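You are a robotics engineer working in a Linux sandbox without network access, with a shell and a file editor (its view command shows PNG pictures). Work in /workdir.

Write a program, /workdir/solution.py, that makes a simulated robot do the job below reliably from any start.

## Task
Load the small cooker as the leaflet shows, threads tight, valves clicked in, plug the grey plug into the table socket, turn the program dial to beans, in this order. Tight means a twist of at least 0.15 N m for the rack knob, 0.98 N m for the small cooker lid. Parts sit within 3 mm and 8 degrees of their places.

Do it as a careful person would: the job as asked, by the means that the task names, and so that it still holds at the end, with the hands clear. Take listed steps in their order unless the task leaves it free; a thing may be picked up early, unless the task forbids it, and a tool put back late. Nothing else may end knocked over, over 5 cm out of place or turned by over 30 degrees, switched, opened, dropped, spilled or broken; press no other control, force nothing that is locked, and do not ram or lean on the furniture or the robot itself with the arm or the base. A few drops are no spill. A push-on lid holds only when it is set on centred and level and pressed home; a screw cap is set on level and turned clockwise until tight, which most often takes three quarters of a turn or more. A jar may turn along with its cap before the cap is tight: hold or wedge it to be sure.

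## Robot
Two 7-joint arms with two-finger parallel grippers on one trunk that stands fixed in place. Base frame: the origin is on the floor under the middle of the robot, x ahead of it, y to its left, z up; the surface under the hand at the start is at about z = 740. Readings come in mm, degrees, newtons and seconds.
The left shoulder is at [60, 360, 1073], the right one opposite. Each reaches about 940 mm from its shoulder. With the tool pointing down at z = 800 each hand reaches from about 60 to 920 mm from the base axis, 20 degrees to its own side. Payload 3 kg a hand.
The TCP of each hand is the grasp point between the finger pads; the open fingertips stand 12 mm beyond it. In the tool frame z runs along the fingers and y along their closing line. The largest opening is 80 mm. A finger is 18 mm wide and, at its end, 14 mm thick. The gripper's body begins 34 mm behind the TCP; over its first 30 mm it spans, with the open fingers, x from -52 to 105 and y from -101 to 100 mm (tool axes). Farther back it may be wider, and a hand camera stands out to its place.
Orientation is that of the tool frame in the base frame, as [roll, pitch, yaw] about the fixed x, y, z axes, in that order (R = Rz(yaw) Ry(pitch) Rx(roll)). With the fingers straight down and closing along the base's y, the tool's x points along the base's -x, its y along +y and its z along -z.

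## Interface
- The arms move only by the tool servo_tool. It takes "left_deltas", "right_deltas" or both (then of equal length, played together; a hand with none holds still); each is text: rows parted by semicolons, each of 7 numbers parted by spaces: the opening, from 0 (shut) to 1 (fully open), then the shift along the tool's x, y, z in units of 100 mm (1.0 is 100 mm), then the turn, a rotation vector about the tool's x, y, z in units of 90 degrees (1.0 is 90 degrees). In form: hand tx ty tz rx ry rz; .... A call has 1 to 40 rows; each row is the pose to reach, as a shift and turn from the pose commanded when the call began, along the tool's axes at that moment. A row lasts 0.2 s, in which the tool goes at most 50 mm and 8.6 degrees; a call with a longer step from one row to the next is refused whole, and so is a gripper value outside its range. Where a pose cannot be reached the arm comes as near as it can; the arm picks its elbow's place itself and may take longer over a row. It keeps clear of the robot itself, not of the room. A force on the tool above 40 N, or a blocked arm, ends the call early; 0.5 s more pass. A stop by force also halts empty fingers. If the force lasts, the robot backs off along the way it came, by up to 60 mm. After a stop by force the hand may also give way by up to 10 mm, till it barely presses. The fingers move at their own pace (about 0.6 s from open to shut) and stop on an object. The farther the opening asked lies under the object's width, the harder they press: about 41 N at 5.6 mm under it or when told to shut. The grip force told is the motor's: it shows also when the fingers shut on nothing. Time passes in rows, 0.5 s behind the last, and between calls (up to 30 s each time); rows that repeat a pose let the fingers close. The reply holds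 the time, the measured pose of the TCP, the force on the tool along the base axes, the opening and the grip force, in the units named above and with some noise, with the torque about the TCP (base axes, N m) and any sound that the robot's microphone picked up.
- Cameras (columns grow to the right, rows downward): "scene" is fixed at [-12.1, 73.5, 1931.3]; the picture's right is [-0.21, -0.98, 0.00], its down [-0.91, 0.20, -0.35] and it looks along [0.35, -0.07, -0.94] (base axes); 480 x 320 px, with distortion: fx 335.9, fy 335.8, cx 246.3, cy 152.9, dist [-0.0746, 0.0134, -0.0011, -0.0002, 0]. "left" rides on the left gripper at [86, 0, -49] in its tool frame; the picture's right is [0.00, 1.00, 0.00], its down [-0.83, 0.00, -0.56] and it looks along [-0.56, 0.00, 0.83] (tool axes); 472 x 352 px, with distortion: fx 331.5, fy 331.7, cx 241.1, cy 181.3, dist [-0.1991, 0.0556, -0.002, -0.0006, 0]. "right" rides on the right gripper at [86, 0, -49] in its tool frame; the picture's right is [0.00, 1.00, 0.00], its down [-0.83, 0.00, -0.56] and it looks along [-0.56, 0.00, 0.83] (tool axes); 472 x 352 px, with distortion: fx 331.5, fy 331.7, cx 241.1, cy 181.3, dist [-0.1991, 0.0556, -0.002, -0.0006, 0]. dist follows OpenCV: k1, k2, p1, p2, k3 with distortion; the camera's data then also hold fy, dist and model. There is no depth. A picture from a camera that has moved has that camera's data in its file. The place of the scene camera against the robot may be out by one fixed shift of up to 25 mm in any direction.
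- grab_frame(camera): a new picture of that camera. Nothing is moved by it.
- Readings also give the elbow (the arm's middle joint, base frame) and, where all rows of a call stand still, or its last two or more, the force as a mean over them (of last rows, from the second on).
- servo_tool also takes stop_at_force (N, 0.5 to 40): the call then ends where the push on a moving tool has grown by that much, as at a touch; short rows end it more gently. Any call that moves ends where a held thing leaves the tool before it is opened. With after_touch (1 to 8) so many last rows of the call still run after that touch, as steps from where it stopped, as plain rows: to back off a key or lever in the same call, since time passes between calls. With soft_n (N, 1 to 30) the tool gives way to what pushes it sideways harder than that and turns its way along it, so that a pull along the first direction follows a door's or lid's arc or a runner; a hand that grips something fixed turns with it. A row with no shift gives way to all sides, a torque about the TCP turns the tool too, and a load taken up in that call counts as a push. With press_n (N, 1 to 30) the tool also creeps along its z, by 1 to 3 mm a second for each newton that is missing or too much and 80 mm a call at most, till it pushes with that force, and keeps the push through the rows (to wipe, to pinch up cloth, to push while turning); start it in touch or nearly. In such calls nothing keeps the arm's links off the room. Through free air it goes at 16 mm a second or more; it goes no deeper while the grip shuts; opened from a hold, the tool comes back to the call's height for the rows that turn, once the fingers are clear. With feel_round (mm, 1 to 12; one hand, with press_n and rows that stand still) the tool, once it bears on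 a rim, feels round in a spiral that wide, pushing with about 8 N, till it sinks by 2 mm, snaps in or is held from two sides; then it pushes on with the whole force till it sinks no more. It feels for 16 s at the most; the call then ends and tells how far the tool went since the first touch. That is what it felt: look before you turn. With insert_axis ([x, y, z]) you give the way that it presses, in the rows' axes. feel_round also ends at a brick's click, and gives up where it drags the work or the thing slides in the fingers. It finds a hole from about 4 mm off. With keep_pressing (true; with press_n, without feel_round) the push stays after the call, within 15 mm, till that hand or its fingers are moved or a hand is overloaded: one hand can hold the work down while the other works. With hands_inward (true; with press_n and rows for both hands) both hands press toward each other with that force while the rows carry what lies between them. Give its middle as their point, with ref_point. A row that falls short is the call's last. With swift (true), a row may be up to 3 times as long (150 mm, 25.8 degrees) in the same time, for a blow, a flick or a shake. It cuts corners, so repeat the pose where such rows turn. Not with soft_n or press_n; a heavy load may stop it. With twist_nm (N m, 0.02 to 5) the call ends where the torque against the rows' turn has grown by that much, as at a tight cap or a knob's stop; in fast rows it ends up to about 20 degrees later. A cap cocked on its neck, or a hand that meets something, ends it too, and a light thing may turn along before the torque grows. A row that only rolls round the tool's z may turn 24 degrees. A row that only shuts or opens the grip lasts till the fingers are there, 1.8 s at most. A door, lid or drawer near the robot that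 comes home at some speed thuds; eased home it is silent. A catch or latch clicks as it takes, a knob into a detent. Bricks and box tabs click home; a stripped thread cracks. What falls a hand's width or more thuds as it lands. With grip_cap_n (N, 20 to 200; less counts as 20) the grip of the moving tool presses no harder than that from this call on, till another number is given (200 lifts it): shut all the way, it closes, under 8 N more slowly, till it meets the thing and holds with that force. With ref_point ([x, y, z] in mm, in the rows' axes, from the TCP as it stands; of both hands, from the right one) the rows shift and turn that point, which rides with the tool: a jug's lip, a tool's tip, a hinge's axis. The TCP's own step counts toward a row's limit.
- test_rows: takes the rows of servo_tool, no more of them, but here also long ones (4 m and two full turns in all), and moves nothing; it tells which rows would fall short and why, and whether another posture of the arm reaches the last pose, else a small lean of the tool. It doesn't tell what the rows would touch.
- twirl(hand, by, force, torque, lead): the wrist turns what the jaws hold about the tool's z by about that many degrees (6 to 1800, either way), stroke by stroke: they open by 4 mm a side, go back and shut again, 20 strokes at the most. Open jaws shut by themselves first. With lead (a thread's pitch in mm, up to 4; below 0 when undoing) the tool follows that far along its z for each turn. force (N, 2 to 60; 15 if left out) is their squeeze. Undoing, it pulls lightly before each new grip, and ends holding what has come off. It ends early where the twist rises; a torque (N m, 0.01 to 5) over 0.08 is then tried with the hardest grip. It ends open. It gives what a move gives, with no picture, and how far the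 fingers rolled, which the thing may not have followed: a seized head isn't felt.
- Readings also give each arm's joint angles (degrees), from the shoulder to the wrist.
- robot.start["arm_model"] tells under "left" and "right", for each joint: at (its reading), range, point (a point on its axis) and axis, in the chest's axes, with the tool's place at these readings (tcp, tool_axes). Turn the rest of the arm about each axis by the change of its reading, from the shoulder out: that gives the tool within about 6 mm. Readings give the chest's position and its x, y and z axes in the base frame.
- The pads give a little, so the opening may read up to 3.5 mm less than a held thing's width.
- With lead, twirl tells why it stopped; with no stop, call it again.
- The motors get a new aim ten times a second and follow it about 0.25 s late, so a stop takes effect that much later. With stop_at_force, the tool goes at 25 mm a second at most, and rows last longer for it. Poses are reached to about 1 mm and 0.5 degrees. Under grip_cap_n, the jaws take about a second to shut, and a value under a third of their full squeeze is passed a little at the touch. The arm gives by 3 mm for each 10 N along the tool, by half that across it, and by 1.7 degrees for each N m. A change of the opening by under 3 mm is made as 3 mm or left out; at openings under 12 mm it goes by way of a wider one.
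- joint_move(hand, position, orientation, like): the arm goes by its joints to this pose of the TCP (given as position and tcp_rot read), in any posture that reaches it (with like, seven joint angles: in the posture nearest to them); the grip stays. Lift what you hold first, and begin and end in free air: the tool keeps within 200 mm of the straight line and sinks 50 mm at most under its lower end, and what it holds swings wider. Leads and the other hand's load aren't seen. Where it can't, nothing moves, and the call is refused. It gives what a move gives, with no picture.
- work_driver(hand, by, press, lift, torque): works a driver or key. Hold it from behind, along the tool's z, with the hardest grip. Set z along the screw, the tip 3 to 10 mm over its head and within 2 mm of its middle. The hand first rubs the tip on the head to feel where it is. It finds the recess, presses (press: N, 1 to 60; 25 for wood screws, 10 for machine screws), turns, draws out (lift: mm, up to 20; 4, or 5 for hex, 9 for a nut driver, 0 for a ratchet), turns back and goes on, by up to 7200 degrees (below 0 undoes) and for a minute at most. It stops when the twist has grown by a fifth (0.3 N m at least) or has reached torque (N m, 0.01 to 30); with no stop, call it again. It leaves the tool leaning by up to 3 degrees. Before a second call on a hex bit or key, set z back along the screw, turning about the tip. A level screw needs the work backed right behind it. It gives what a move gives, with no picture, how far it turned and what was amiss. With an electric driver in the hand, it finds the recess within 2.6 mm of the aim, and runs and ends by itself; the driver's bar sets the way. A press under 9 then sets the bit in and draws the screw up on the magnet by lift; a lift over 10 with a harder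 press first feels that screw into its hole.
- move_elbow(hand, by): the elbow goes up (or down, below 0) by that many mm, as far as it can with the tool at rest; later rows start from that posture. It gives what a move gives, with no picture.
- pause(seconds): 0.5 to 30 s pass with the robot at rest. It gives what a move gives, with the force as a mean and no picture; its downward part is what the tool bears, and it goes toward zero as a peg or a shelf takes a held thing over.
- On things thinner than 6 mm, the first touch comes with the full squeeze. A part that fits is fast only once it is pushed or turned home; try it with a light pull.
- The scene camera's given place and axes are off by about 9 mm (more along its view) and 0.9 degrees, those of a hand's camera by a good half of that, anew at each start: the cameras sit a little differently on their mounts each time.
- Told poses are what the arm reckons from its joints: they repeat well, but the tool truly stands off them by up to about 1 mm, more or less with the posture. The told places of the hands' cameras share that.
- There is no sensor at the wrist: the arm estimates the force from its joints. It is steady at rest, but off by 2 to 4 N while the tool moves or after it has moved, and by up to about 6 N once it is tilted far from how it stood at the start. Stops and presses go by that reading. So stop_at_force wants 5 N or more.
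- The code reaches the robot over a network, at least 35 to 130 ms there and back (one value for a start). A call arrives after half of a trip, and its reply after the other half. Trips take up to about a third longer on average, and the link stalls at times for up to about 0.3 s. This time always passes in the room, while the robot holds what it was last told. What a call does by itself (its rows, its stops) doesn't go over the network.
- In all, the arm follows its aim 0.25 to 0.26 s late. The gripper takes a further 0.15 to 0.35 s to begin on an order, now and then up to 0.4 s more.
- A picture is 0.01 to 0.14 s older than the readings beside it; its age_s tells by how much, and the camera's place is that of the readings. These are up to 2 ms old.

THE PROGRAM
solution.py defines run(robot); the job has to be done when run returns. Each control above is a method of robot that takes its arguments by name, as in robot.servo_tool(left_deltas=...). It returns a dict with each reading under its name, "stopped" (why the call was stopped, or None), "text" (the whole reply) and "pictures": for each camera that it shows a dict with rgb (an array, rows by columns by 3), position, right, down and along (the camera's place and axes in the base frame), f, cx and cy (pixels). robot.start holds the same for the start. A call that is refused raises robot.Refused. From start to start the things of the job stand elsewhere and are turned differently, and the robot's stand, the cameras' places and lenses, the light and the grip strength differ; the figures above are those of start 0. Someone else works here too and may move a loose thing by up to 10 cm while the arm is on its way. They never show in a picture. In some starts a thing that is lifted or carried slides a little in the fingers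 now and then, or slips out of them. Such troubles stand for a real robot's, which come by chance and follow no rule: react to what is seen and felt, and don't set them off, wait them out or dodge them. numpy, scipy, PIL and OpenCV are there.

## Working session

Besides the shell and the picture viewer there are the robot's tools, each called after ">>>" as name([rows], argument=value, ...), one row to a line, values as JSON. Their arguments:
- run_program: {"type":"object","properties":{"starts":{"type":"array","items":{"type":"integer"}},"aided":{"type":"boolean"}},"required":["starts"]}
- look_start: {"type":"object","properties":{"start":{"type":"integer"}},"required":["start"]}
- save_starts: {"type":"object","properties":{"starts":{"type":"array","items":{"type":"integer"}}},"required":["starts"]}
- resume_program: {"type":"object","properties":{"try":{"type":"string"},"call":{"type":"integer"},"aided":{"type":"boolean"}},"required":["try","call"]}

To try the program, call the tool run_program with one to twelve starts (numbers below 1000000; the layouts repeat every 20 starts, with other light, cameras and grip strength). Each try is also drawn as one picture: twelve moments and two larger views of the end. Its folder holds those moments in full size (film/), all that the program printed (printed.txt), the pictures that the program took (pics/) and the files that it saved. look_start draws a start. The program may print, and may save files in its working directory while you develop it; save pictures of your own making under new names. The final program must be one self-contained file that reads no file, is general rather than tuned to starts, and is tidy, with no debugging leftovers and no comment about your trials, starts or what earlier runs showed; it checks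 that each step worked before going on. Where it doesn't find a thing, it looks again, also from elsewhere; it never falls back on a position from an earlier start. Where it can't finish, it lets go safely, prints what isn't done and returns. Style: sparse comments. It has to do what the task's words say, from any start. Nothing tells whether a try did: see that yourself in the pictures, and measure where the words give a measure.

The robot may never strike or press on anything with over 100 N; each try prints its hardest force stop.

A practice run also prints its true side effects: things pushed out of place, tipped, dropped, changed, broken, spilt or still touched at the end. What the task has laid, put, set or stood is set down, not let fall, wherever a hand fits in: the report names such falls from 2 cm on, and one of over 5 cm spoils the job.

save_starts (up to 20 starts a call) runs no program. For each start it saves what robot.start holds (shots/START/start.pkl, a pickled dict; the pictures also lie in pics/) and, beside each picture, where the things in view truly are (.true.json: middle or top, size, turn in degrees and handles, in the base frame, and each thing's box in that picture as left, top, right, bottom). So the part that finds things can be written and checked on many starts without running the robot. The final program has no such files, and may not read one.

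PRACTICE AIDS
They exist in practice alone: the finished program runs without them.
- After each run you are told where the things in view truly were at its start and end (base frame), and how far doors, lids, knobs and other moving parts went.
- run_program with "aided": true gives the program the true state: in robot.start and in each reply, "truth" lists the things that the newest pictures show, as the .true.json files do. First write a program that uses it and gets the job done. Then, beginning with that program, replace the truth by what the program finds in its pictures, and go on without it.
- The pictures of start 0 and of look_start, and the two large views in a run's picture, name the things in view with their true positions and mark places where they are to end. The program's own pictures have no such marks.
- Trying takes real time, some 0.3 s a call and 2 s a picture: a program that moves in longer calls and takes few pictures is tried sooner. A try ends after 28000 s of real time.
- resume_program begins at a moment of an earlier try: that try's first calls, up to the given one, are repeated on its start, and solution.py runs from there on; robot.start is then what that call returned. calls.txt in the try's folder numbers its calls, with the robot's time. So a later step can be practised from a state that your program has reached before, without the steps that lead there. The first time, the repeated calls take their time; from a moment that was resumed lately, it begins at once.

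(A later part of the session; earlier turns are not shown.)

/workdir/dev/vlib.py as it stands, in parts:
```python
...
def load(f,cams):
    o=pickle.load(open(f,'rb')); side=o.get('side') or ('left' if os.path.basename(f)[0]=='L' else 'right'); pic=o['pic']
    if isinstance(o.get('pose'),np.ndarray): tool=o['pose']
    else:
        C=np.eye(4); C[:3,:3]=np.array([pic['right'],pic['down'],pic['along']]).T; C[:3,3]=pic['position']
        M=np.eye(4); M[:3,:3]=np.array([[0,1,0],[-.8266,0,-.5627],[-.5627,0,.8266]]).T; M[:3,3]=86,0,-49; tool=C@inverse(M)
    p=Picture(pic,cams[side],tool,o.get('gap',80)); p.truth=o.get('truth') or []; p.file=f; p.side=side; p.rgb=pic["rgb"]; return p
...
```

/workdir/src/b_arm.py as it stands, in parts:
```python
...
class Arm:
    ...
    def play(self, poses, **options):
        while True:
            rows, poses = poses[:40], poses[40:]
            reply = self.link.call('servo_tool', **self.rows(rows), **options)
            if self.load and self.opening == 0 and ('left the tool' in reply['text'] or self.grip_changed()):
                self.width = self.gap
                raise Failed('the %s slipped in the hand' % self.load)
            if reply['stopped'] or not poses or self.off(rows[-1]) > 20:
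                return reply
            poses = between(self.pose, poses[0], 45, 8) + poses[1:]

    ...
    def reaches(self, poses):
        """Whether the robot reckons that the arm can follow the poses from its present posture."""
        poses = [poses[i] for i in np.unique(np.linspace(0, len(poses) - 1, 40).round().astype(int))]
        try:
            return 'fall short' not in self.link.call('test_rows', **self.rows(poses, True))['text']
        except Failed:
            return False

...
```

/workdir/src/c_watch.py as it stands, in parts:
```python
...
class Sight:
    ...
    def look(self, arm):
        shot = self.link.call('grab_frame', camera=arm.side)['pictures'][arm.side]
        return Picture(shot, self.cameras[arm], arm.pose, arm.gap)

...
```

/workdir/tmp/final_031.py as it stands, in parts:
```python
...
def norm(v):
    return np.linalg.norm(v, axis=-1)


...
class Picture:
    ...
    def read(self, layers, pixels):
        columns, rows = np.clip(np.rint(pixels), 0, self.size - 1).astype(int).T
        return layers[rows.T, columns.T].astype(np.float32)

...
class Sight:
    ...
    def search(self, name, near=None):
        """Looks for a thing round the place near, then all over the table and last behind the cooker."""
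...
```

>>> run_program(starts=[1210,1211,1212,1213,1214,1215,1216,1217,1218,1219], aided=false)

```text
start 1210: the program ran to its end; ended at 939 s after 426 calls; force stops 0; side effects: none; picture: runs/031_start1210/film.png
truly, at the start (base frame, mm): small inner pot middle [701.0, 232.0, 810.0], turned -89.0 degrees; pan rack middle [395.0, 171.0, 796.0], turned -106.0 degrees; bean pan middle [656.0, 464.0, 761.0], turned -124.0 degrees; rice pan middle [419.0, 387.0, 761.0], turned -4.0 degrees; drip cup middle [422.0, -60.0, 761.0], turned 172.0 degrees; rice spoon middle [478.0, -604.0, 747.0], turned -86.0 degrees; rack knob middle [407.0, -204.0, 751.0], turned 127.0 degrees; small cooker lid middle [447.0, -385.0, 786.0], turned 6.0 degrees; steam valve middle [418.0, 3.0, 752.0], turned 47.0 degrees; float valve middle [510.0, 139.0, 747.0], turned -178.0 degrees; grey plug middle [685.0, -494.0, 752.0], turned -90.0 degrees; table socket middle [792.0, -494.0, 787.0], turned -90.0 degrees; program dial middle [463.0, -74.0, 827.0], turned to 0.0 degrees (shut 0.0, open 210.0); small cooker middle [588.0, -76.0, 832.0], turned -90.0 degrees; leaflet middle [878.0, -74.0, 1033.0], turned -90.0 degrees; small cooker cord middle [677.0, -324.0, 748.0]
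truly, at the end (base frame, mm): rice spoon middle [527.0, 40.0, 910.0], turned 28.0 degrees; small cooker lid middle [590.0, -74.0, 972.0], turned -90.0 degrees; grey plug middle [770.0, -494.0, 787.0], turned -90.0 degrees; table socket middle [792.0, -494.0, 787.0], turned -90.0 degrees; program dial middle [463.0, -74.0, 827.0], turned to 210.0 degrees (shut 0.0, open 210.0); small cooker middle [588.0, -76.0, 832.0], turned -90.0 degrees; pin block middle [370.0, -109.0, 748.0], turned -90.0 degrees
truly, parts that move: program dial turns from 0 (shut) to 210 (open) degrees: 0 at the start, 0 to 210 on the way, 210 at the end
Trying again, as the bean pan slipped in the hand.

start 1211: the program ran to its end; ended at 962 s after 412 calls; force stops 0; side effects: none; picture: runs/031_start1211/film.png
truly, at the start (base frame, mm): small inner pot middle [645.0, 245.0, 810.0], turned -92.0 degrees; pan rack middle [347.0, 242.0, 796.0], turned 41.0 degrees; bean pan middle [580.0, 492.0, 761.0], turned -15.0 degrees; rice pan middle [374.0, 457.0, 761.0], turned 86.0 degrees; drip cup middle [364.0, -109.0, 761.0], turned -176.0 degrees; rice spoon middle [467.0, -543.0, 747.0], turned -104.0 degrees; rack knob middle [371.0, -11.0, 751.0], turned -101.0 degrees; small cooker lid middle [395.0, -339.0, 786.0], turned -54.0 degrees; steam valve middle [248.0, -28.0, 752.0], turned 6.0 degrees; grey plug middle [635.0, -444.0, 752.0], turned -90.0 degrees; table socket middle [742.0, -444.0, 787.0], turned -90.0 degrees; program dial middle [413.0, -24.0, 827.0], turned to 0.0 degrees (shut 0.0, open 210.0); leaflet middle [828.0, -24.0, 1033.0], turned -90.0 degrees; small cooker middle [538.0, -26.0, 832.0], turned -90.0 degrees; small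 cooker cord middle [627.0, -274.0, 748.0]; pin block middle [320.0, -59.0, 748.0], turned -90.0 degrees
truly, at the end (base frame, mm): rice spoon middle [476.0, 93.0, 910.0], turned 29.0 degrees; small cooker lid middle [540.0, -24.0, 972.0], turned -89.0 degrees; steam valve middle [597.0, -59.0, 986.0], turned 8.0 degrees; grey plug middle [720.0, -444.0, 787.0], turned -90.0 degrees; table socket middle [742.0, -444.0, 787.0], turned -90.0 degrees; program dial middle [413.0, -25.0, 827.0], turned to 210.0 degrees (shut 0.0, open 210.0); small cooker middle [538.0, -26.0, 832.0], turned -90.0 degrees; pin block middle [320.0, -59.0, 748.0], turned -90.0 degrees
truly, parts that move: program dial turns from 0 (shut) to 210 (open) degrees: 0 at the start, 0 to 210 on the way, 210 at the end

start 1212: the program ran to its end; ended at 1029 s after 483 calls; force stops 0; side effects: none; picture: runs/031_start1212/film.png
truly, at the start (base frame, mm): small inner pot middle [740.0, 294.0, 810.0], turned -96.0 degrees; pan rack middle [458.0, 289.0, 796.0], turned -76.0 degrees; bean pan middle [657.0, 516.0, 761.0], turned -94.0 degrees; rice pan middle [445.0, 510.0, 761.0], turned -85.0 degrees; drip cup middle [473.0, -62.0, 761.0], turned -105.0 degrees; rice spoon middle [479.0, -483.0, 747.0], turned -96.0 degrees; rack knob middle [444.0, 45.0, 751.0], turned 20.0 degrees; small cooker lid middle [495.0, -289.0, 786.0], turned -54.0 degrees; steam valve middle [576.0, 249.0, 752.0], turned -168.0 degrees; float valve middle [422.0, 173.0, 747.0], turned -132.0 degrees; grey plug middle [735.0, -394.0, 752.0], turned -90.0 degrees; table socket middle [842.0, -394.0, 787.0], turned -90.0 degrees; program dial middle [513.0, 26.0, 827.0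], turned to 0.0 degrees (shut 0.0, open 210.0); small cooker middle [638.0, 24.0, 832.0], turned -90.0 degrees; small cooker cord middle [727.0, -224.0, 748.0]; pin block middle [420.0, -9.0, 748.0], turned -90.0 degrees
truly, at the end (base frame, mm): rice spoon middle [577.0, 144.0, 910.0], turned 28.0 degrees; small cooker lid middle [640.0, 26.0, 972.0], turned -90.0 degrees; steam valve middle [696.0, -9.0, 986.0], turned -155.0 degrees; float valve middle [696.0, 67.0, 984.0], turned 64.0 degrees; grey plug middle [820.0, -394.0, 787.0], turned -90.0 degrees; table socket middle [842.0, -394.0, 787.0], turned -90.0 degrees; program dial middle [513.0, 27.0, 827.0], turned to 210.0 degrees (shut 0.0, open 210.0); small cooker middle [638.0, 24.0, 832.0], turned -90.0 degrees; pin block middle [419.0, -9.0, 748.0], turned -90.0 degrees
truly, parts that move: program dial turns from 0 (shut) to 210 (open) degrees: 0 at the start, 0 to 210 on the way, 210 at the end
Trying again, as the plug does not go home.

start 1213: the program ran to its end; ended at 899 s after 383 calls; force stops 0; side effects: none; picture: runs/031_start1213/film.png
truly, at the start (base frame, mm): small inner pot middle [629.0, 237.0, 810.0], turned -90.0 degrees; pan rack middle [380.0, 224.0, 796.0], turned 102.0 degrees; bean pan middle [600.0, 454.0, 761.0], turned -90.0 degrees; rice pan middle [387.0, 429.0, 761.0], turned -106.0 degrees; drip cup middle [322.0, -120.0, 761.0], turned 10.0 degrees; rice spoon middle [474.0, -539.0, 747.0], turned -84.0 degrees; rack knob middle [370.0, 92.0, 751.0], turned 94.0 degrees; small cooker lid middle [395.0, -339.0, 786.0], turned -54.0 degrees; steam valve middle [383.0, -30.0, 752.0], turned 176.0 degrees; float valve middle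 [378.0, -107.0, 747.0], turned -180.0 degrees; grey plug middle [635.0, -444.0, 752.0], turned -90.0 degrees; table socket middle [742.0, -444.0, 787.0], turned -90.0 degrees; program dial middle [413.0, -24.0, 827.0], turned to 0.0 degrees (shut 0.0, open 210.0); leaflet middle [828.0, -24.0, 1033.0], turned -90.0 degrees; small cooker cord middle [627.0, -274.0, 748.0]; small cooker middle [538.0, -26.0, 832.0], turned -90.0 degrees
truly, at the end (base frame, mm): drip cup middle [603.0, -142.0, 876.0], turned 28.0 degrees; rice spoon middle [476.0, 92.0, 910.0], turned 29.0 degrees; small cooker lid middle [540.0, -24.0, 972.0], turned -89.0 degrees; steam valve middle [596.0, -59.0, 986.0], turned -26.0 degrees; grey plug middle [720.0, -444.0, 787.0], turned -90.0 degrees; table socket middle [742.0, -444.0, 787.0], turned -90.0 degrees; program dial middle [413.0, -25.0, 827.0], turned to 210.0 degrees (shut 0.0, open 210.0); small cooker middle [538.0, -26.0, 832.0], turned -90.0 degrees
truly, parts that move: program dial turns from 0 (shut) to 210 (open) degrees: 0 at the start, 0 to 210 on the way, 210 at the end

start 1214: the program ran to its end; ended at 920 s after 418 calls; force stops 0; side effects: none; picture: runs/031_start1214/film.png
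truly, at the start (base frame, mm): small inner pot middle [572.0, 186.0, 810.0], turned -93.0 degrees; pan rack middle [278.0, 114.0, 796.0], turned 87.0 degrees; bean pan middle [488.0, 425.0, 761.0], turned 101.0 degrees; rice pan middle [280.0, 431.0, 761.0], turned -170.0 degrees; drip cup middle [371.0, -254.0, 761.0], turned 0.0 degrees; rice spoon middle [397.0, -581.0, 747.0], turned -87.0 degrees; rack knob middle [317.0, -18.0, 751.0], turned 146.0 degrees; small cooker lid middle [365.0, -410.0, 786.0], turned -90.0 degrees; steam valve middle [252.0, 225.0, 752.0], turned 68.0 degrees; float valve middle [222.0, -72.0, 747.0], turned 3.0 degrees; grey plug middle [585.0, -494.0, 752.0], turned -90.0 degrees; table socket middle [691.0, -494.0, 787.0], turned -90.0 degrees; program dial middle [363.0, -74.0, 827.0], turned to 0.0 degrees (shut 0.0, open 210.0); leaflet middle [778.0, -74.0, 1033.0], turned -90.0 degrees; small cooker cord middle [576.0, -324.0, 748.0]; small cooker middle [488.0, -76.0, 832.0], turned -90.0 degrees
truly, at the end (base frame, mm): drip cup middle [553.0, -190.0, 876.0], turned 28.0 degrees; rice spoon middle [426.0, 44.0, 910.0], turned 28.0 degrees; small cooker lid middle [490.0, -74.0, 972.0], turned -89.0 degrees; steam valve middle [546.0, -110.0, 986.0], turned 72.0 degrees; grey plug middle [670.0, -494.0, 787.0], turned -90.0 degrees; table socket middle [691.0, -494.0, 787.0], turned -90.0 degrees; program dial middle [363.0, -74.0, 827.0], turned to 210.0 degrees (shut 0.0, open 210.0); small cooker middle [488.0, -76.0, 832.0], turned -90.0 degrees
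truly, parts that move: program dial turns from 0 (shut) to 210 (open) degrees: 0 at the start, 0 to 210 on the way, 210 at the end

start 1215: the program ran to its end; ended at 1039 s after 524 calls; force stops 0; side effects: none; picture: runs/031_start1215/film.png
truly, at the start (base frame, mm): small inner pot middle [636.0, 247.0, 810.0], turned -93.0 degrees; pan rack middle [385.0, 225.0, 796.0], turned -88.0 degrees; bean pan middle [615.0, 494.0, 761.0], turned -50.0 degrees; rice pan middle [377.0, 424.0, 761.0], turned -87.0 degrees; drip cup middle [306.0, 43.0, 761.0], turned -169.0 degrees; rice spoon middle [340.0, -536.0, 747.0], turned -87.0 degrees; small cooker lid middle [395.0, -339.0, 786.0], turned -54.0 degrees; float valve middle [314.0, -130.0, 747.0], turned -133.0 degrees; grey plug middle [635.0, -444.0, 752.0], turned -90.0 degrees; table socket middle [742.0, -444.0, 787.0], turned -90.0 degrees; program dial middle [413.0, -24.0, 827.0], turned to 0.0 degrees (shut 0.0, open 210.0); small cooker middle [538.0, -26.0, 832.0], turned -90.0 degrees; leaflet middle [828.0, -24.0, 1033.0], turned -90.0 degrees; pin block middle [320.0, -59.0, 748.0], turned -90.0 degrees; small cooker cord middle [627.0, -274.0, 748.0]
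truly, at the end (base frame, mm): drip cup middle [603.0, -141.0, 876.0], turned 29.0 degrees; rice spoon middle [476.0, 92.0, 910.0], turned 29.0 degrees; small cooker lid middle [540.0, -24.0, 972.0], turned -90.0 degrees; steam valve middle [596.0, -60.0, 986.0], turned 78.0 degrees; grey plug middle [720.0, -444.0, 787.0], turned -90.0 degrees; table socket middle [742.0, -444.0, 787.0], turned -90.0 degrees; program dial middle [413.0, -25.0, 827.0], turned to 210.0 degrees (shut 0.0, open 210.0); small cooker middle [538.0, -26.0, 832.0], turned -90.0 degrees; pin block middle [320.0, -59.0, 748.0], turned -90.0 degrees
truly, parts that move: program dial turns from 0 (shut) to 210 (open) degrees: 0 at the start, 0 to 210 on the way, 210 at the end
Trying again, as the bean pan slipped in the hand.

start 1216: the program ran to its end; ended at 774 s after 318 calls; force stops 0; side effects: none; picture: runs/031_start1216/film.png
truly, at the start (base frame, mm): small inner pot middle [685.0, 215.0, 810.0], turned -95.0 degrees; pan rack middle [371.0, 28.0, 796.0], turned 9.0 degrees; bean pan middle [702.0, 454.0, 761.0], turned 95.0 degrees; rice pan middle [422.0, 369.0, 761.0], turned 11.0 degrees; drip cup middle [333.0, -240.0, 761.0], turned 108.0 degrees; rice spoon middle [482.0, -657.0, 747.0], turned -87.0 degrees; rack knob middle [427.0, 201.0, 751.0], turned -38.0 degrees; small cooker lid middle [437.0, -426.0, 786.0], turned -13.0 degrees; steam valve middle [433.0, 144.0, 752.0], turned 80.0 degrees; float valve middle [435.0, -200.0, 747.0], turned -176.0 degrees; grey plug middle [685.0, -544.0, 752.0], turned -90.0 degrees; table socket middle [792.0, -544.0, 787.0], turned -90.0 degrees; program dial middle [463.0, -124.0, 827.0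], turned to 0.0 degrees (shut 0.0, open 210.0); small cooker middle [588.0, -126.0, 832.0], turned -90.0 degrees; pin block middle [370.0, -159.0, 748.0], turned -90.0 degrees; small cooker cord middle [677.0, -374.0, 748.0]
truly, at the end (base frame, mm): small inner pot middle [589.0, -124.0, 870.0], turned -89.0 degrees; rice pan middle [590.0, -124.0, 882.0], turned 25.0 degrees; drip cup middle [333.0, -240.0, 761.0], turned 108.0 degrees; rice spoon middle [482.0, -657.0, 747.0], turned -87.0 degrees; rack knob middle [590.0, -124.0, 914.0], turned -71.0 degrees; small cooker lid middle [590.0, -124.0, 972.0], turned -90.0 degrees; steam valve middle [646.0, -160.0, 986.0], turned 88.0 degrees; grey plug middle [685.0, -544.0, 752.0], turned -90.0 degrees; table socket middle [792.0, -544.0, 787.0], turned -90.0 degrees; program dial middle [463.0, -124.0, 827.0], turned to 0.0 degrees (shut 0.0, open 210.0); small cooker middle [588.0, -126.0, 832.0], turned -90.0 degrees; leaflet middle [878.0, -124.0, 1033.0], turned -90.0 degrees; thumb nut middle [375.0, 705.0, 749.0], turned 90.0 degrees; crank nut middle [450.0, 710.0, 751.0], turned 90.0 degrees; spacer bush middle [450.0, 790.0, 761.0], turned -90.0 degrees; pin block middle [370.0, -159.0, 748.0], turned -90.0 degrees
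truly, parts that move: program dial turns from 0 (shut) to 210 (open) degrees: 0 at the start, 0 to 0 on the way, 0 at the end
Trying again, as the lid slipped in the hand.
Trying again, as there is no way to take the float valve.
Trying again, as there is no way to take the float valve.
Trying again, as there is no way to take the float valve.
Trying again, as there is no way to take the float valve.
Stopped, as there is no way to take the float valve. Not done: float valve, drip cup, spoon, plug, dial.

start 1217: the program ran to its end; ended at 932 s after 413 calls; force stops 0; side effects: none; picture: runs/031_start1217/film.png
truly, at the start (base frame, mm): small inner pot middle [625.0, 302.0, 810.0], turned -102.0 degrees; pan rack middle [334.0, 276.0, 796.0], turned -86.0 degrees; bean pan middle [581.0, 541.0, 761.0], turned 165.0 degrees; rice pan middle [339.0, 501.0, 761.0], turned 116.0 degrees; drip cup middle [302.0, -82.0, 761.0], turned 30.0 degrees; rice spoon middle [438.0, -494.0, 747.0], turned -77.0 degrees; rack knob middle [259.0, 123.0, 751.0], turned 149.0 degrees; small cooker lid middle [395.0, -289.0, 786.0], turned -54.0 degrees; steam valve middle [345.0, 107.0, 752.0], turned -54.0 degrees; grey plug middle [635.0, -394.0, 752.0], turned -90.0 degrees; table socket middle [742.0, -394.0, 787.0], turned -90.0 degrees; program dial middle [413.0, 26.0, 827.0], turned to 0.0 degrees (shut 0.0, open 210.0); leaflet middle [828.0, 26.0, 1033.0], turned -90.0 degrees; small cooker cord middle [627.0, -224.0, 748.0]; small cooker middle [538.0, 24.0, 832.0], turned -90.0 degrees
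truly, at the end (base frame, mm): rice spoon middle [477.0, 144.0, 910.0], turned 28.0 degrees; small cooker lid middle [540.0, 26.0, 972.0], turned -90.0 degrees; steam valve middle [596.0, -10.0, 986.0], turned -59.0 degrees; float valve middle [596.0, 66.0, 984.0], turned -66.0 degrees; grey plug middle [720.0, -394.0, 787.0], turned -90.0 degrees; table socket middle [742.0, -394.0, 787.0], turned -90.0 degrees; program dial middle [413.0, 26.0, 827.0], turned to 210.0 degrees (shut 0.0, open 210.0); small cooker middle [538.0, 24.0, 832.0], turned -90.0 degrees; pin block middle [320.0, -9.0, 748.0], turned -90.0 degrees
truly, parts that move: program dial turns from 0 (shut) to 210 (open) degrees: 0 at the start, 0 to 210 on the way, 210 at the end
Trying again, as the spoon slipped in the hand.

start 1218: the program ran to its end; ended at 918 s after 399 calls; force stops 0; side effects: none; picture: runs/031_start1218/film.png
truly, at the start (base frame, mm): small inner pot middle [646.0, 239.0, 810.0], turned -85.0 degrees; pan rack middle [398.0, 301.0, 796.0], turned 103.0 degrees; bean pan middle [650.0, 476.0, 761.0], turned -21.0 degrees; rice pan middle [419.0, 504.0, 761.0], turned -168.0 degrees; drip cup middle [430.0, 170.0, 761.0], turned 113.0 degrees; rice spoon middle [515.0, -553.0, 747.0], turned -108.0 degrees; rack knob middle [337.0, -132.0, 751.0], turned 153.0 degrees; small cooker lid middle [395.0, -339.0, 786.0], turned -54.0 degrees; steam valve middle [263.0, 171.0, 752.0], turned 176.0 degrees; grey plug middle [635.0, -444.0, 752.0], turned -90.0 degrees; table socket middle [742.0, -444.0, 787.0], turned -90.0 degrees; program dial middle [413.0, -24.0, 827.0], turned to 0.0 degrees (shut 0.0, open 210.0); small cooker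 middle [538.0, -26.0, 832.0], turned -90.0 degrees; small cooker cord middle [627.0, -274.0, 748.0]; leaflet middle [828.0, -24.0, 1033.0], turned -90.0 degrees; pin block middle [320.0, -59.0, 748.0], turned -90.0 degrees
truly, at the end (base frame, mm): drip cup middle [602.0, -142.0, 876.0], turned -151.0 degrees; rice spoon middle [477.0, 93.0, 910.0], turned 29.0 degrees; small cooker lid middle [540.0, -24.0, 972.0], turned -89.0 degrees; steam valve middle [596.0, -59.0, 986.0], turned -176.0 degrees; grey plug middle [720.0, -444.0, 787.0], turned -90.0 degrees; table socket middle [742.0, -444.0, 787.0], turned -90.0 degrees; program dial middle [413.0, -24.0, 827.0], turned to 210.0 degrees (shut 0.0, open 210.0); small cooker middle [538.0, -26.0, 832.0], turned -90.0 degrees
truly, parts that move: program dial turns from 0 (shut) to 210 (open) degrees: 0 at the start, 0 to 210 on the way, 210 at the end

start 1219: the program ran to its end; ended at 912 s after 408 calls; force stops 0; side effects: none; picture: runs/031_start1219/film.png
truly, at the start (base frame, mm): small inner pot middle [632.0, 288.0, 810.0], turned -93.0 degrees; pan rack middle [407.0, 287.0, 796.0], turned -153.0 degrees; bean pan middle [699.0, 570.0, 761.0], turned 35.0 degrees; rice pan middle [397.0, 501.0, 761.0], turned -93.0 degrees; drip cup middle [322.0, 79.0, 761.0], turned -177.0 degrees; rice spoon middle [515.0, -484.0, 747.0], turned -91.0 degrees; rack knob middle [314.0, -53.0, 751.0], turned 156.0 degrees; small cooker lid middle [445.0, -289.0, 786.0], turned -54.0 degrees; steam valve middle [404.0, 64.0, 752.0], turned 169.0 degrees; float valve middle [430.0, -26.0, 747.0], turned 30.0 degrees; grey plug middle [685.0, -394.0, 752.0], turned -90.0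 degrees; table socket middle [792.0, -394.0, 787.0], turned -90.0 degrees; program dial middle [463.0, 26.0, 827.0], turned to 0.0 degrees (shut 0.0, open 210.0); small cooker middle [588.0, 24.0, 832.0], turned -90.0 degrees; leaflet middle [878.0, 26.0, 1033.0], turned -90.0 degrees; small cooker cord middle [676.0, -224.0, 748.0]
truly, at the end (base frame, mm): drip cup middle [653.0, -92.0, 876.0], turned -151.0 degrees; rice spoon middle [526.0, 142.0, 910.0], turned 28.0 degrees; small cooker lid middle [590.0, 26.0, 972.0], turned -90.0 degrees; steam valve middle [646.0, -10.0, 986.0], turned -80.0 degrees; float valve middle [646.0, 66.0, 984.0], turned 45.0 degrees; grey plug middle [770.0, -394.0, 787.0], turned -90.0 degrees; table socket middle [792.0, -394.0, 787.0], turned -90.0 degrees; program dial middle [463.0, 25.0, 827.0], turned to 210.0 degrees (shut 0.0, open 210.0); small cooker middle [588.0, 24.0, 832.0], turned -90.0 degrees; pin block middle [370.0, -9.0, 748.0], turned -90.0 degrees
truly, parts that move: program dial turns from 0 (shut) to 210 (open) degrees: 0 at the start, 0 to 210 on the way, 210 at the end
```

```bash
cd /workdir; export OMP_NUM_THREADS=1; cat > dev/lastpics.py <<'E'
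import sys, glob, cv2, numpy as np
run=sys.argv[1]; a,b=int(sys.argv[2]),int(sys.argv[3])
fs=[f for f in sorted(glob.glob('/workdir/runs/'+run+'/pics/*_[lr]*.png'),key=lambda f:int(f.split('/')[-1].split('_')[0])) if a<=int(f.split('/')[-1].split('_')[0])<=b]
L=[]
for f in fs[:12]:
    im=cv2.imread(f)[::-1,::-1]; im=np.ascontiguousarray((255*(im/255.)**.75).astype(np.uint8)); cv2.putText(im,f.split('/')[-1][:-4],(3,14),0,.5,(0,255,255),1); L.append(im)
n=3 if len(L)<10 else 4
while len(L)%n: L.append(L[0]*0)
cv2.imwrite(sys.argv[4] if len(sys.argv)>4 else '/workdir/tmp/m.png',np.vstack([np.hstack(L[i:i+n]) for i in range(0,len(L),n)]))
E
ls runs/031_start1216/pics/*.png | sed 's/.*\///' | tr '\n' ' ' | sed 's/\.png//g'; echo; ls runs/031_start1210/pics/*.png | sed 's/.*\///' | tr '\n' ' '| sed 's/\.png//g'; python dev/lastpics.py 031_start1216 215 400
```

```text
000_left 000_right 000_scene 006_left 009_left 013_left 016_left 023_right 027_right 031_right 035_right 039_right 042_right 046_right 054_left 057_left 061_left 066_left 085_left 097_left 110_left 117_right 133_right 140_left 155_left 158_left 174_left 177_left 210_left 214_left 226_left 236_right 246_right 249_right 254_right 257_right 260_right 263_right 266_right 286_right 289_right 292_right 296_right 311_right 317_right 326_right 330_right 334_right 337_right 341_right 344_right 347_right 350_right 354_right 357_right 
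000_left 000_right 000_scene 006_left 009_left 013_left 016_left 022_right 025_right 030_right 034_right 038_right 041_right 045_right 053_left 056_left 060_left 066_left 085_left 094_left 104_left 110_right 125_right 131_left 147_right 150_right 156_left 159_left 162_left 165_left 168_left 184_left 189_left 206_left 213_right 246_right 249_right 258_right 270_right 273_right 294_right 297_right 300_right 303_right 318_right 323_left 340_left 348_left 354_left 366_left 373_right 389_right 392_right 409_right 412_right 415_right 418_right 433_right 445_left 454_left 462_left 470_left 
```

View /workdir/tmp/m.png

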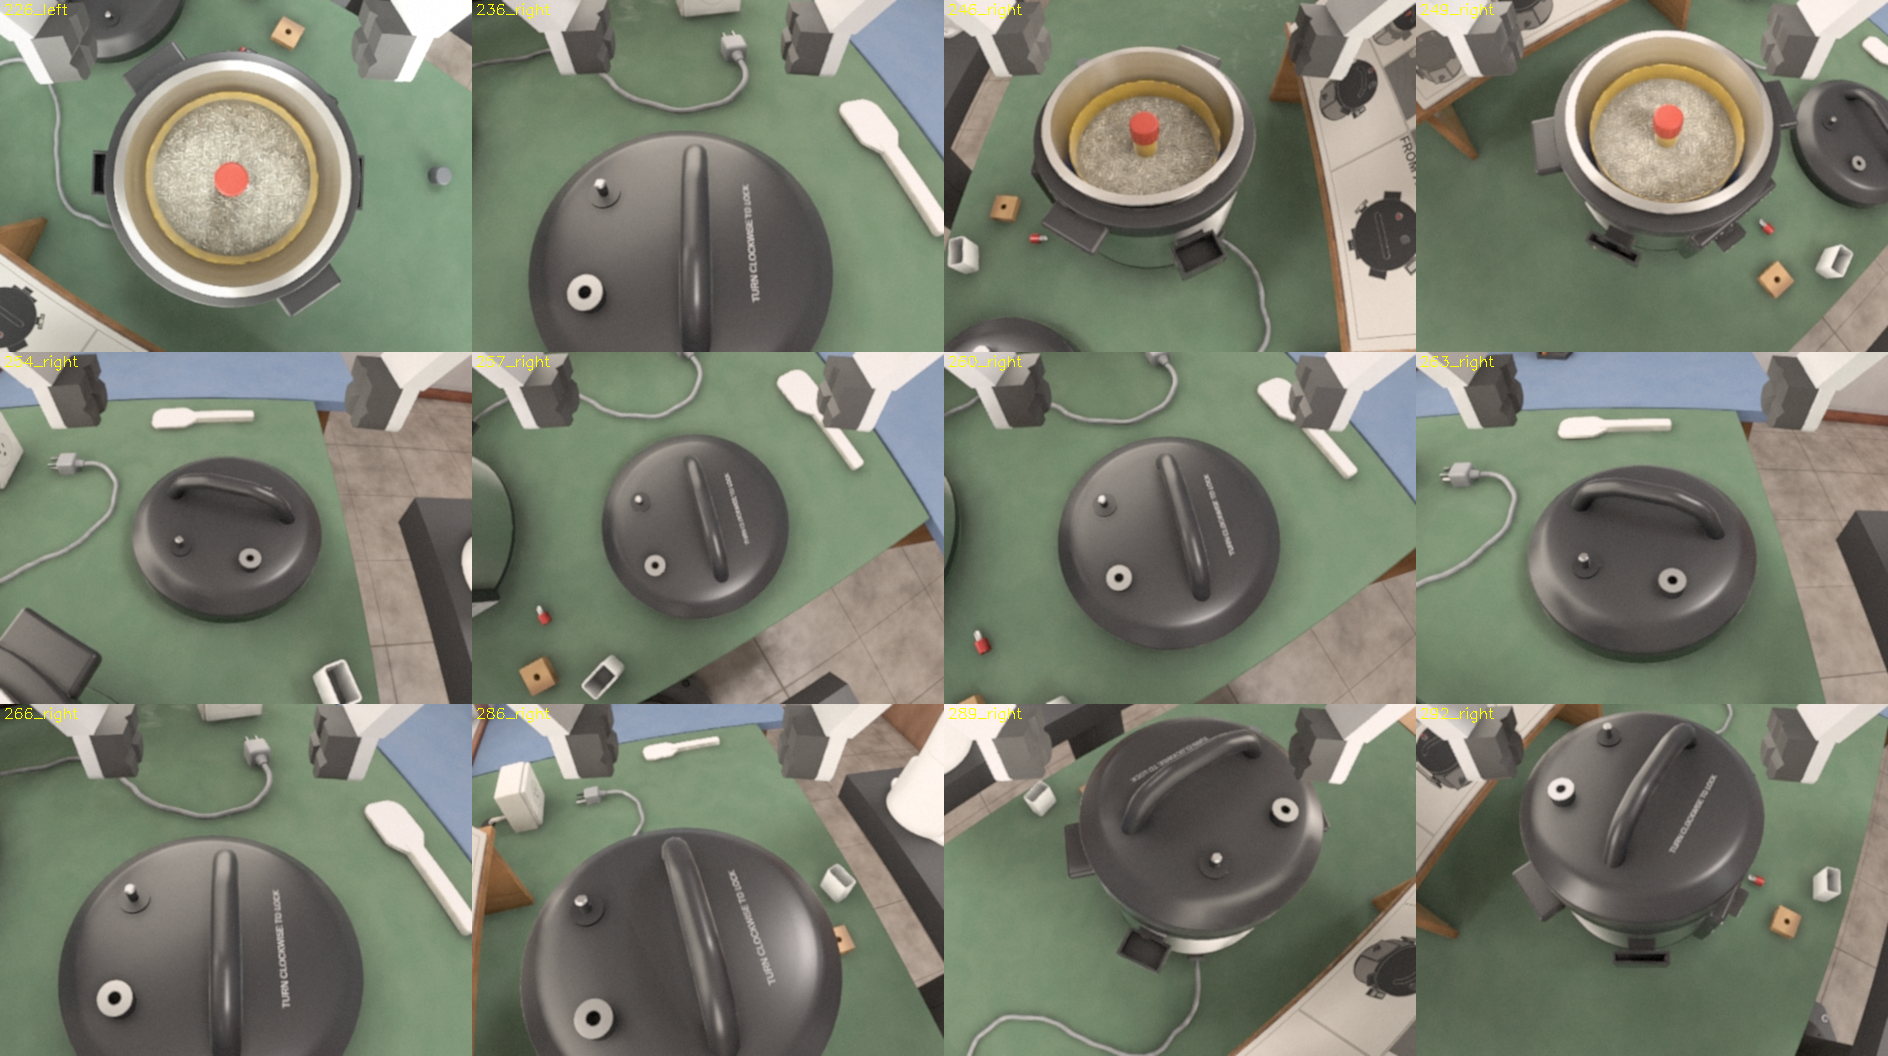

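```bash
cd /workdir; export OMP_NUM_THREADS=1; python dev/lastpics.py 031_start1216 311 400; awk '$1>=272' runs/031_start1216/calls.txt | tr '\n' ';' | sed 's/ s / /g; s/servo_tool/S/g; s/test_rows/t/g; s/grab_frame/G/g'; echo; for r in runs/0[12]?_start{16,36,56,76,96}; do [ -f $r/log.txt ] && { echo $r; grep -a -E "PLAN float|PLUCK|float valve at" $r/log.txt | head -5; }; done
```

```text
272 678.3 S;273 682.9 joint_move;274 683.1 t;275 686.4 S;276 686.4 G;277 687.6 S;278 690.6 S;279 692.1 S;280 693.7 S;281 695.3 S;282 695.4 t;283 698.4 S;284 699.4 S;285 699.5 G;286 699.6 t;287 702.6 S;288 703.6 S;289 703.6 G;290 709.6 t;291 712.2 S;292 712.3 G;293 712.5 t;294 717.0 S;295 717.1 G;296 723.0 t;297 727.5 S;298 728.5 S;299 728.6 G;300 728.8 t;301 733.4 S;302 733.4 G;303 739.6 t;304 744.2 S;305 744.2 G;306 744.4 t;307 749.0 S;308 749.0 G;309 755.1 t;310 759.7 S;311 759.8 G;312 760.0 t;313 764.5 S;314 764.6 G;315 770.7 t;316 772.1 S;317 772.2 t;318 773.5 S;
runs/010_start16
runs/028_start16
    float valve at [ 447.2 -201.3  746.5] err [ 0.2 -1.3 -0.5] yaw 179.9/-176 tilt 90.0/91
PLUCK rice pan
PLUCK rice pan
PLUCK rice pan
PLUCK rice pan
runs/029_start16
    float valve at [ 447.2 -201.4  746.5] err [ 0.2 -1.5 -0.5] yaw -179.8/-176 tilt 90.0/91
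PLAN float valve right 28.5 [ 425.3 -200.5  755.9] [ 540.1 -389.   755.9] 35
PLAN float valve right 18.7 [ 541.5 -393.7  755.5] [645.7 -74.7 997.7] 20
runs/013_start36
runs/016_start56
    float valve at [ 447.8 -199.5  746.5] err [ 0.8 -0.2 -0.5] yaw -176.3/-176 tilt 90.0/91
PLAN float valve left 20.2 [ 425.9 -200.9  755.8] [651.3 -75.3 997.8] 35
runs/021_start76
    float valve at [ 447.  -199.9  746.5] err [ 0.   0.  -0.5] yaw -179.6/-176 tilt 90.0/91
PLAN float valve left 10.3 [ 425.  -200.   755.8] [409.3 180.  862. ] 28
PLAN float valve left 6.0 [314.8 169.7 755.8] [483.4 143.4 862. ] 28
runs/025_start96
    float valve at [ 447.1 -200.7  746.5] err [ 0.1 -1.1 -0.5] yaw -178.0/-176 tilt 90.0/91
```

View /workdir/tmp/m.png

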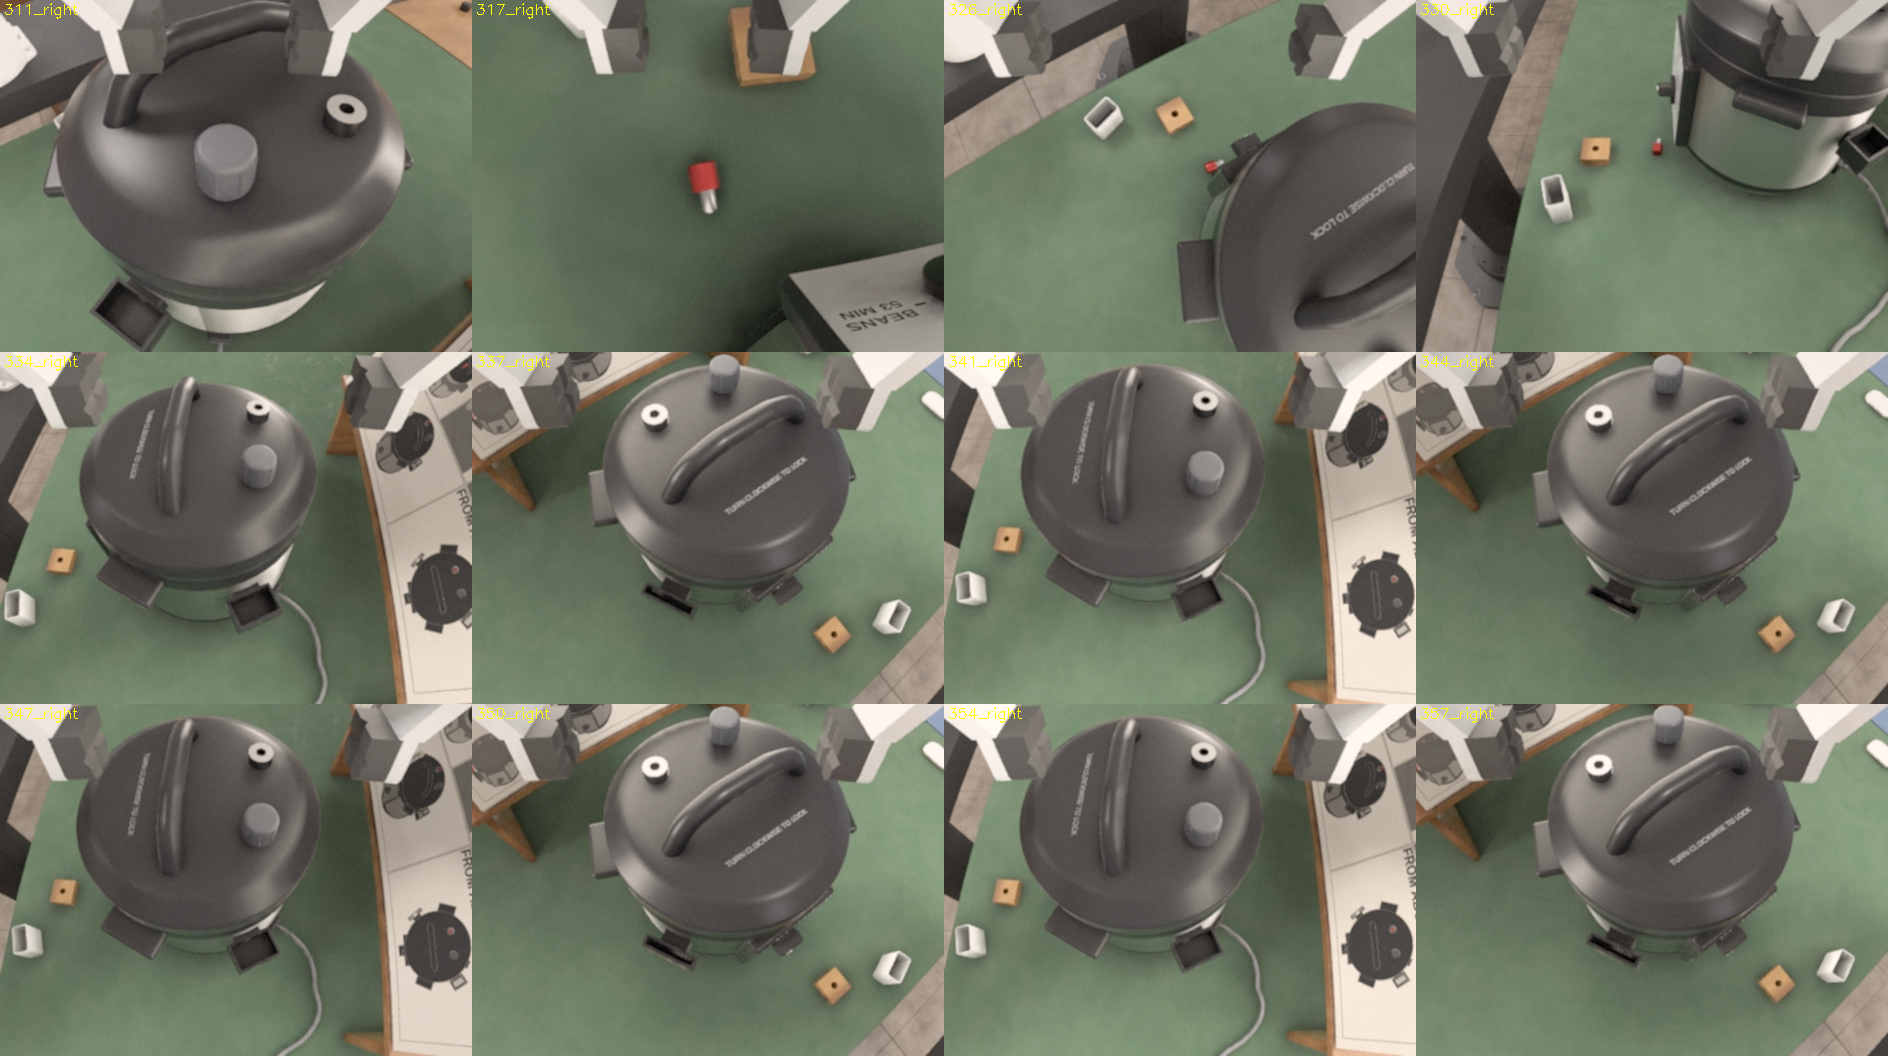

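```bash
cd /workdir; ls dev; cat dev/resume*.py 2>/dev/null | head -40
```

```text
build.sh
crop.py
drop.py
e1.py
e2.py
e3.py
e4.py
e5.py
e6.py
e7.py
e8.py
ed.py
ends.py
fit0.py
hooks.py
inject.py
inject2.py
inject3.py
kin.py
kin2.py
lastpics.py
lg.sh
lib0.py
lib1.py
mont.py
offline.py
ov.py
p1.py
s1.py
t1.py
t10.py
t11.py
t12.py
t13.py
t14.py
t15.py
t16.py
t2.py
t20.py
t21.py
t22.py
t3.py
t30.py
t31.py
t32.py
t33.py
t34.py
t35.py
t36.py
t37.py
t38.py
t39.py
t4.py
t40.py
t41.py
t42.py
t43.py
t44.py
t45.py
t46.py
t47.py
t48.py
t49.py
t5.py
t50.py
t51.py
t52.py
t53.py
t54.py
t55.py
t6.py
t7.py
t8.py
t9.py
tr.py
v1.py
v10.py
v2.py
v3.py
v4.py
v5.py
v6.py
v7.py
v8.py
v9.py
vis0.py
vlib.py
x1.py
x2.py
x3.py
```

```bash
cd /workdir; cat > solution.py <<'E'
def run(robot):
    print(robot.start['text'][:900])
    for cam in ('right', 'scene'):
        r = robot.grab_frame(camera=cam)
        print(cam, [(t['name'], t['centre'], t.get('yaw'), t.get('tilt')) for t in r.get('truth') or [] if t['name'] in ('float valve', 'pin block', 'drip cup')])
E
```

```text
(no output)
```

>>> resume_program(try="031_start1216", call=278, aided=true)

```text
start 1216: the program ran to its end; ended at 691 s after 2 calls; force stops 0; side effects: none; picture: runs/032_start1216/film.png
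truly, at the start (base frame, mm): small inner pot middle [685.0, 215.0, 810.0], turned -95.0 degrees; pan rack middle [371.0, 28.0, 796.0], turned 9.0 degrees; bean pan middle [702.0, 454.0, 761.0], turned 95.0 degrees; rice pan middle [422.0, 369.0, 761.0], turned 11.0 degrees; drip cup middle [333.0, -240.0, 761.0], turned 108.0 degrees; rice spoon middle [482.0, -657.0, 747.0], turned -87.0 degrees; rack knob middle [427.0, 201.0, 751.0], turned -38.0 degrees; small cooker lid middle [437.0, -426.0, 786.0], turned -13.0 degrees; steam valve middle [433.0, 144.0, 752.0], turned 80.0 degrees; float valve middle [435.0, -200.0, 747.0], turned -176.0 degrees; grey plug middle [685.0, -544.0, 752.0], turned -90.0 degrees; table socket middle [792.0, -544.0, 787.0], turned -90.0 degrees; program dial middle [463.0, -124.0, 827.0], turned to 0.0 degrees (shut 0.0, open 210.0); small cooker middle [588.0, -126.0, 832.0], turned -90.0 degrees; pin block middle [370.0, -159.0, 748.0], turned -90.0 degrees; small cooker cord middle [677.0, -374.0, 748.0]
truly, at the end (base frame, mm): small inner pot middle [589.0, -124.0, 870.0], turned -89.0 degrees; bean pan middle [590.0, -125.0, 840.0], turned 88.0 degrees; drip cup middle [333.0, -240.0, 761.0], turned 108.0 degrees; rice spoon middle [482.0, -657.0, 747.0], turned -87.0 degrees; small cooker lid middle [590.0, -124.0, 972.0], turned -90.0 degrees; steam valve middle [646.0, -160.0, 986.0], turned 88.0 degrees; float valve middle [452.0, -148.0, 747.0], turned -8.0 degrees; grey plug middle [685.0, -544.0, 752.0], turned -90.0 degrees; table socket middle [792.0, -544.0, 787.0], turned -90.0 degrees; small cooker middle [588.0, -126.0, 832.0], turned -90.0 degrees; small cooker cord middle [677.0, -374.0, 748.0];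 thumb nut middle [375.0, 705.0, 749.0], turned 90.0 degrees; crank nut middle [450.0, 710.0, 751.0], turned 90.0 degrees; spacer bush middle [450.0, 790.0, 761.0], turned -90.0 degrees
truly, parts that move: program dial turns from 0 (shut) to 210 (open) degrees: 0 at the start, 0 to 0 on the way, 0 at the end
time_s: 690.6
left_position: [400.2, 599.6, 1150.5]
left_tcp_rot: [-179.9, 0.2, -145.1]
left_contact_force: [0.0, 2.2, -0.1]
left_moment: [-0.3, 0.0, -0.01]
left_finger_gap: 44.9
left_gripper_force: 0.1
left_joint angles: [-14.3, -27.4, -17.7, 133.2, -8.3, 73.0, 7.2]
left_elbow: [-18.9, 366.1, 1389.9]
right_position: [425.0, -201.0, 755.7]
right_tcp_rot: [180.0, -35.0, -9.1]
right_contact_force: [-0.5, 1.0, 2.0]
right_moment: [-0.28, 0.22, 0.12]
right_finger_gap: 32.0
right_gripper_force: 0.1
right_joint angles: [62.6, 27.5, -32.7, 144.0, -143.0, 16.3, 7.3]
right_elbow: [195.2, -196.0, 1321.1]
right joints allow a turn about the tool's z of: [130.0, -250.0]
chest position: [0.0, -0.1, 1072.9]
chest axes: [[1.0, 0.0, 0.0], [0.0, 1.0, 0.0], [0.0, 0.0, 1.0]]
right [('drip cup', [333.0, -240.0, 761.0], 108.0, 0), ('float valve', [452.0, -148.0, 747.0], -8.0, 91), ('pin block', [370.0, -159.0, 748.0], -90.0, 0)]
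scene [('drip cup', [333.0, -240.0, 761.0], 108.0, 0), ('float valve', [452.0, -148.0, 747.0], -8.0, 91)]
```

```bash
cd /workdir; cp tmp/final_031.py solution.py; export OMP_NUM_THREADS=1 OPENBLAS_NUM_THREADS=1; cat > dev/t56.py <<'E'
import glob,pickle,numpy as np,re
N={'small inner pot':'pot','pan rack':'rack','rack knob':'knob','small cooker lid':'lid','rice spoon':'spoon','grey plug':'plug','bean pan':'bean pan','rice pan':'rice pan','drip cup':'drip cup','steam valve':'steam valve','float valve':'float valve'}
runs=[d for d in sorted(glob.glob('/workdir/runs/0[12][0-9]_start*')) if glob.glob(d+'/log.txt') and int(d.split('/')[-1][:3])>=15]; n=0; seen=set()
for d in runs:
    L=open(d+'/log.txt',errors='ignore').read().split('\n'); first={}; last=0; cur=None
    for l in L:
        m=re.match(r'#(\d+)',l)
        if m: last=int(m.group(1))
        m=re.match(r'PLAN (.*?) (left|right)',l)
        if m: cur=m.group(1)
        m=re.search(r"grip_cap_n.* gap ([\d.]+)",l)
        if m and cur and float(m.group(1))>2: first.setdefault(cur,last)
    pos={}; C=None; n+=1
    for f in sorted(glob.glob(d+'/[0-9]*.pkl'),key=lambda f:int(f.split('/')[-1].split('_')[0])):
        k=int(f.split('/')[-1].split('_')[0]); o=pickle.load(open(f,'rb'))
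        for t in o.get('truth') or []:
            if t['name']=='small cooker' and C is None: C=np.array(t['centre'][:2])+2
            nm=N.get(t['name'])
            if nm and k<first.get(nm,1e9):
                c=np.array(t['centre'])
                if nm in pos and np.linalg.norm(c-pos[nm][0])>12: print(d[-11:],nm,k,f.split('_')[-1][:-4],(pos[nm][0][:2]-C),(c[:2]-C),'d %.0f r %.0f'%(np.linalg.norm(c-pos[nm][0]),np.linalg.norm(c[:2]-C)),'yaw',pos[nm][1],t.get('yaw'))
                pos[nm]=c,t.get('yaw')
print(n)
E
python dev/t56.py
```

```text
015_start49 rack 84 rack [-191.  265.] [-229.  329.] d 74 r 401 yaw 1.0 2.0
015_start50 float valve 232 float [-80. 213.] [-174.  222.] d 94 r 282 yaw -178.0 91.0
016_start47 pot 57 pot [108. 275.] [110. 341.] d 66 r 358 yaw -94.0 -95.0
016_start53 knob 132 knob [-170.  116.] [-130.   84.] d 51 r 155 yaw 94.0 92.0
016_start55 pot 57 pot [ 96. 271.] [ 50. 219.] d 69 r 225 yaw -93.0 -94.0
017_start57 knob 172 knob [-281.   97.] [-252.   56.] d 50 r 258 yaw 149.0 166.0
017_start57 knob 175 knob [-252.   56.] [-231.   25.] d 37 r 232 yaw 166.0 164.0
017_start62 knob 141 knob [-270.  185.] [-262.  137.] d 49 r 296 yaw 96.0 88.0
017_start62 knob 144 knob [-262.  137.] [-254.   91.] d 47 r 270 yaw 88.0 89.0
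017_start65 float valve 241 float [-257.  -97.] [-245. -149.] d 53 r 287 yaw -112.0 -167.0
017_start65 float valve 244 float [-245. -149.] [-238. -179.] d 31 r 298 yaw -167.0 -166.0
020_start69 rack 102 rack [-191.  265.] [-132.  260.] d 59 r 292 yaw 1.0 -2.0
020_start72 rack 130 rack [-182.  263.] [-233.  286.] d 56 r 369 yaw -76.0 -66.0
022_start79 float valve 157 knob [-160.  -52.] [ -53. -235.] d 212 r 241 yaw 31.0 64.0
022_start84 steam valve 353 steam [-163.   11.] [-122.   87.] d 86 r 150 yaw -16.0 -12.0
024_start88 rack 87 rack [-171.  255.] [-181.  327.] d 73 r 374 yaw 44.0 32.0
024_start90 rack 106 rack [-195.  245.] [-206.  295.] d 51 r 360 yaw -106.0 -98.0
024_start93 rice pan 122 rice [-153.  453.] [-99. 395.] d 79 r 407 yaw -106.0 -104.0
25_start101 knob 147 knob [-262.  349.] [-217.  286.] d 77 r 359 yaw 29.0 22.0
025_start86 bean pan 102 bean [ 42. 481.] [107. 436.] d 79 r 449 yaw 175.0 175.0
025_start94 knob 145 knob [-173.   56.] [-134.  133.] d 86 r 189 yaw 146.0 149.0
025_start95 steam valve 221 steam [-277.  289.] [-252.  227.] d 67 r 339 yaw 87.0 86.0
025_start97 pot 64 pot [ 85. 276.] [ -5. 297.] d 92 r 297 yaw -102.0 -104.0
025_start98 pot 62 pot [106. 263.] [ 53. 319.] d 77 r 323 yaw -85.0 -86.0
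/026_start1 rice pan 224 rice [-168.  502.] [-185.  431.] d 73 r 469 yaw 114.0 113.0
/026_start6 knob 88 pot [-180.   47.] [-205.   44.] d 25 r 210 yaw 33.0 8.0
/026_start6 float valve 88 pot [-151.  -25.] [-259. -163.] d 175 r 306 yaw 168.0 44.0
/026_start6 plug 88 pot [  95. -420.] [ 158. -225.] d 205 r 275 yaw -90.0 -80.0
/026_start7 knob 245 knob [-228.  138.] [-157.  147.] d 72 r 215 yaw -123.0 -137.0
027_start13 rice pan 124 rice [-153.  453.] [-147.  386.] d 67 r 413 yaw -106.0 -106.0
027_start14 rack 139 rack [-212.  188.] [-158.  178.] d 55 r 238 yaw 87.0 94.0
029_start11 rack 97 rack [-193.  266.] [-200.  194.] d 72 r 279 yaw 41.0 47.0
029_start17 rack 101 rack [-206.  250.] [-232.  194.] d 62 r 302 yaw -86.0 -81.0
/029_start2 drip cup 380 steam [-169.  119.] [-24. 290.] d 224 r 291 yaw 62.0 69.0
/029_start2 drip cup 518 steam [-24. 290.] [-41. 456.] d 167 r 458 yaw 69.0 -90.0
101
```

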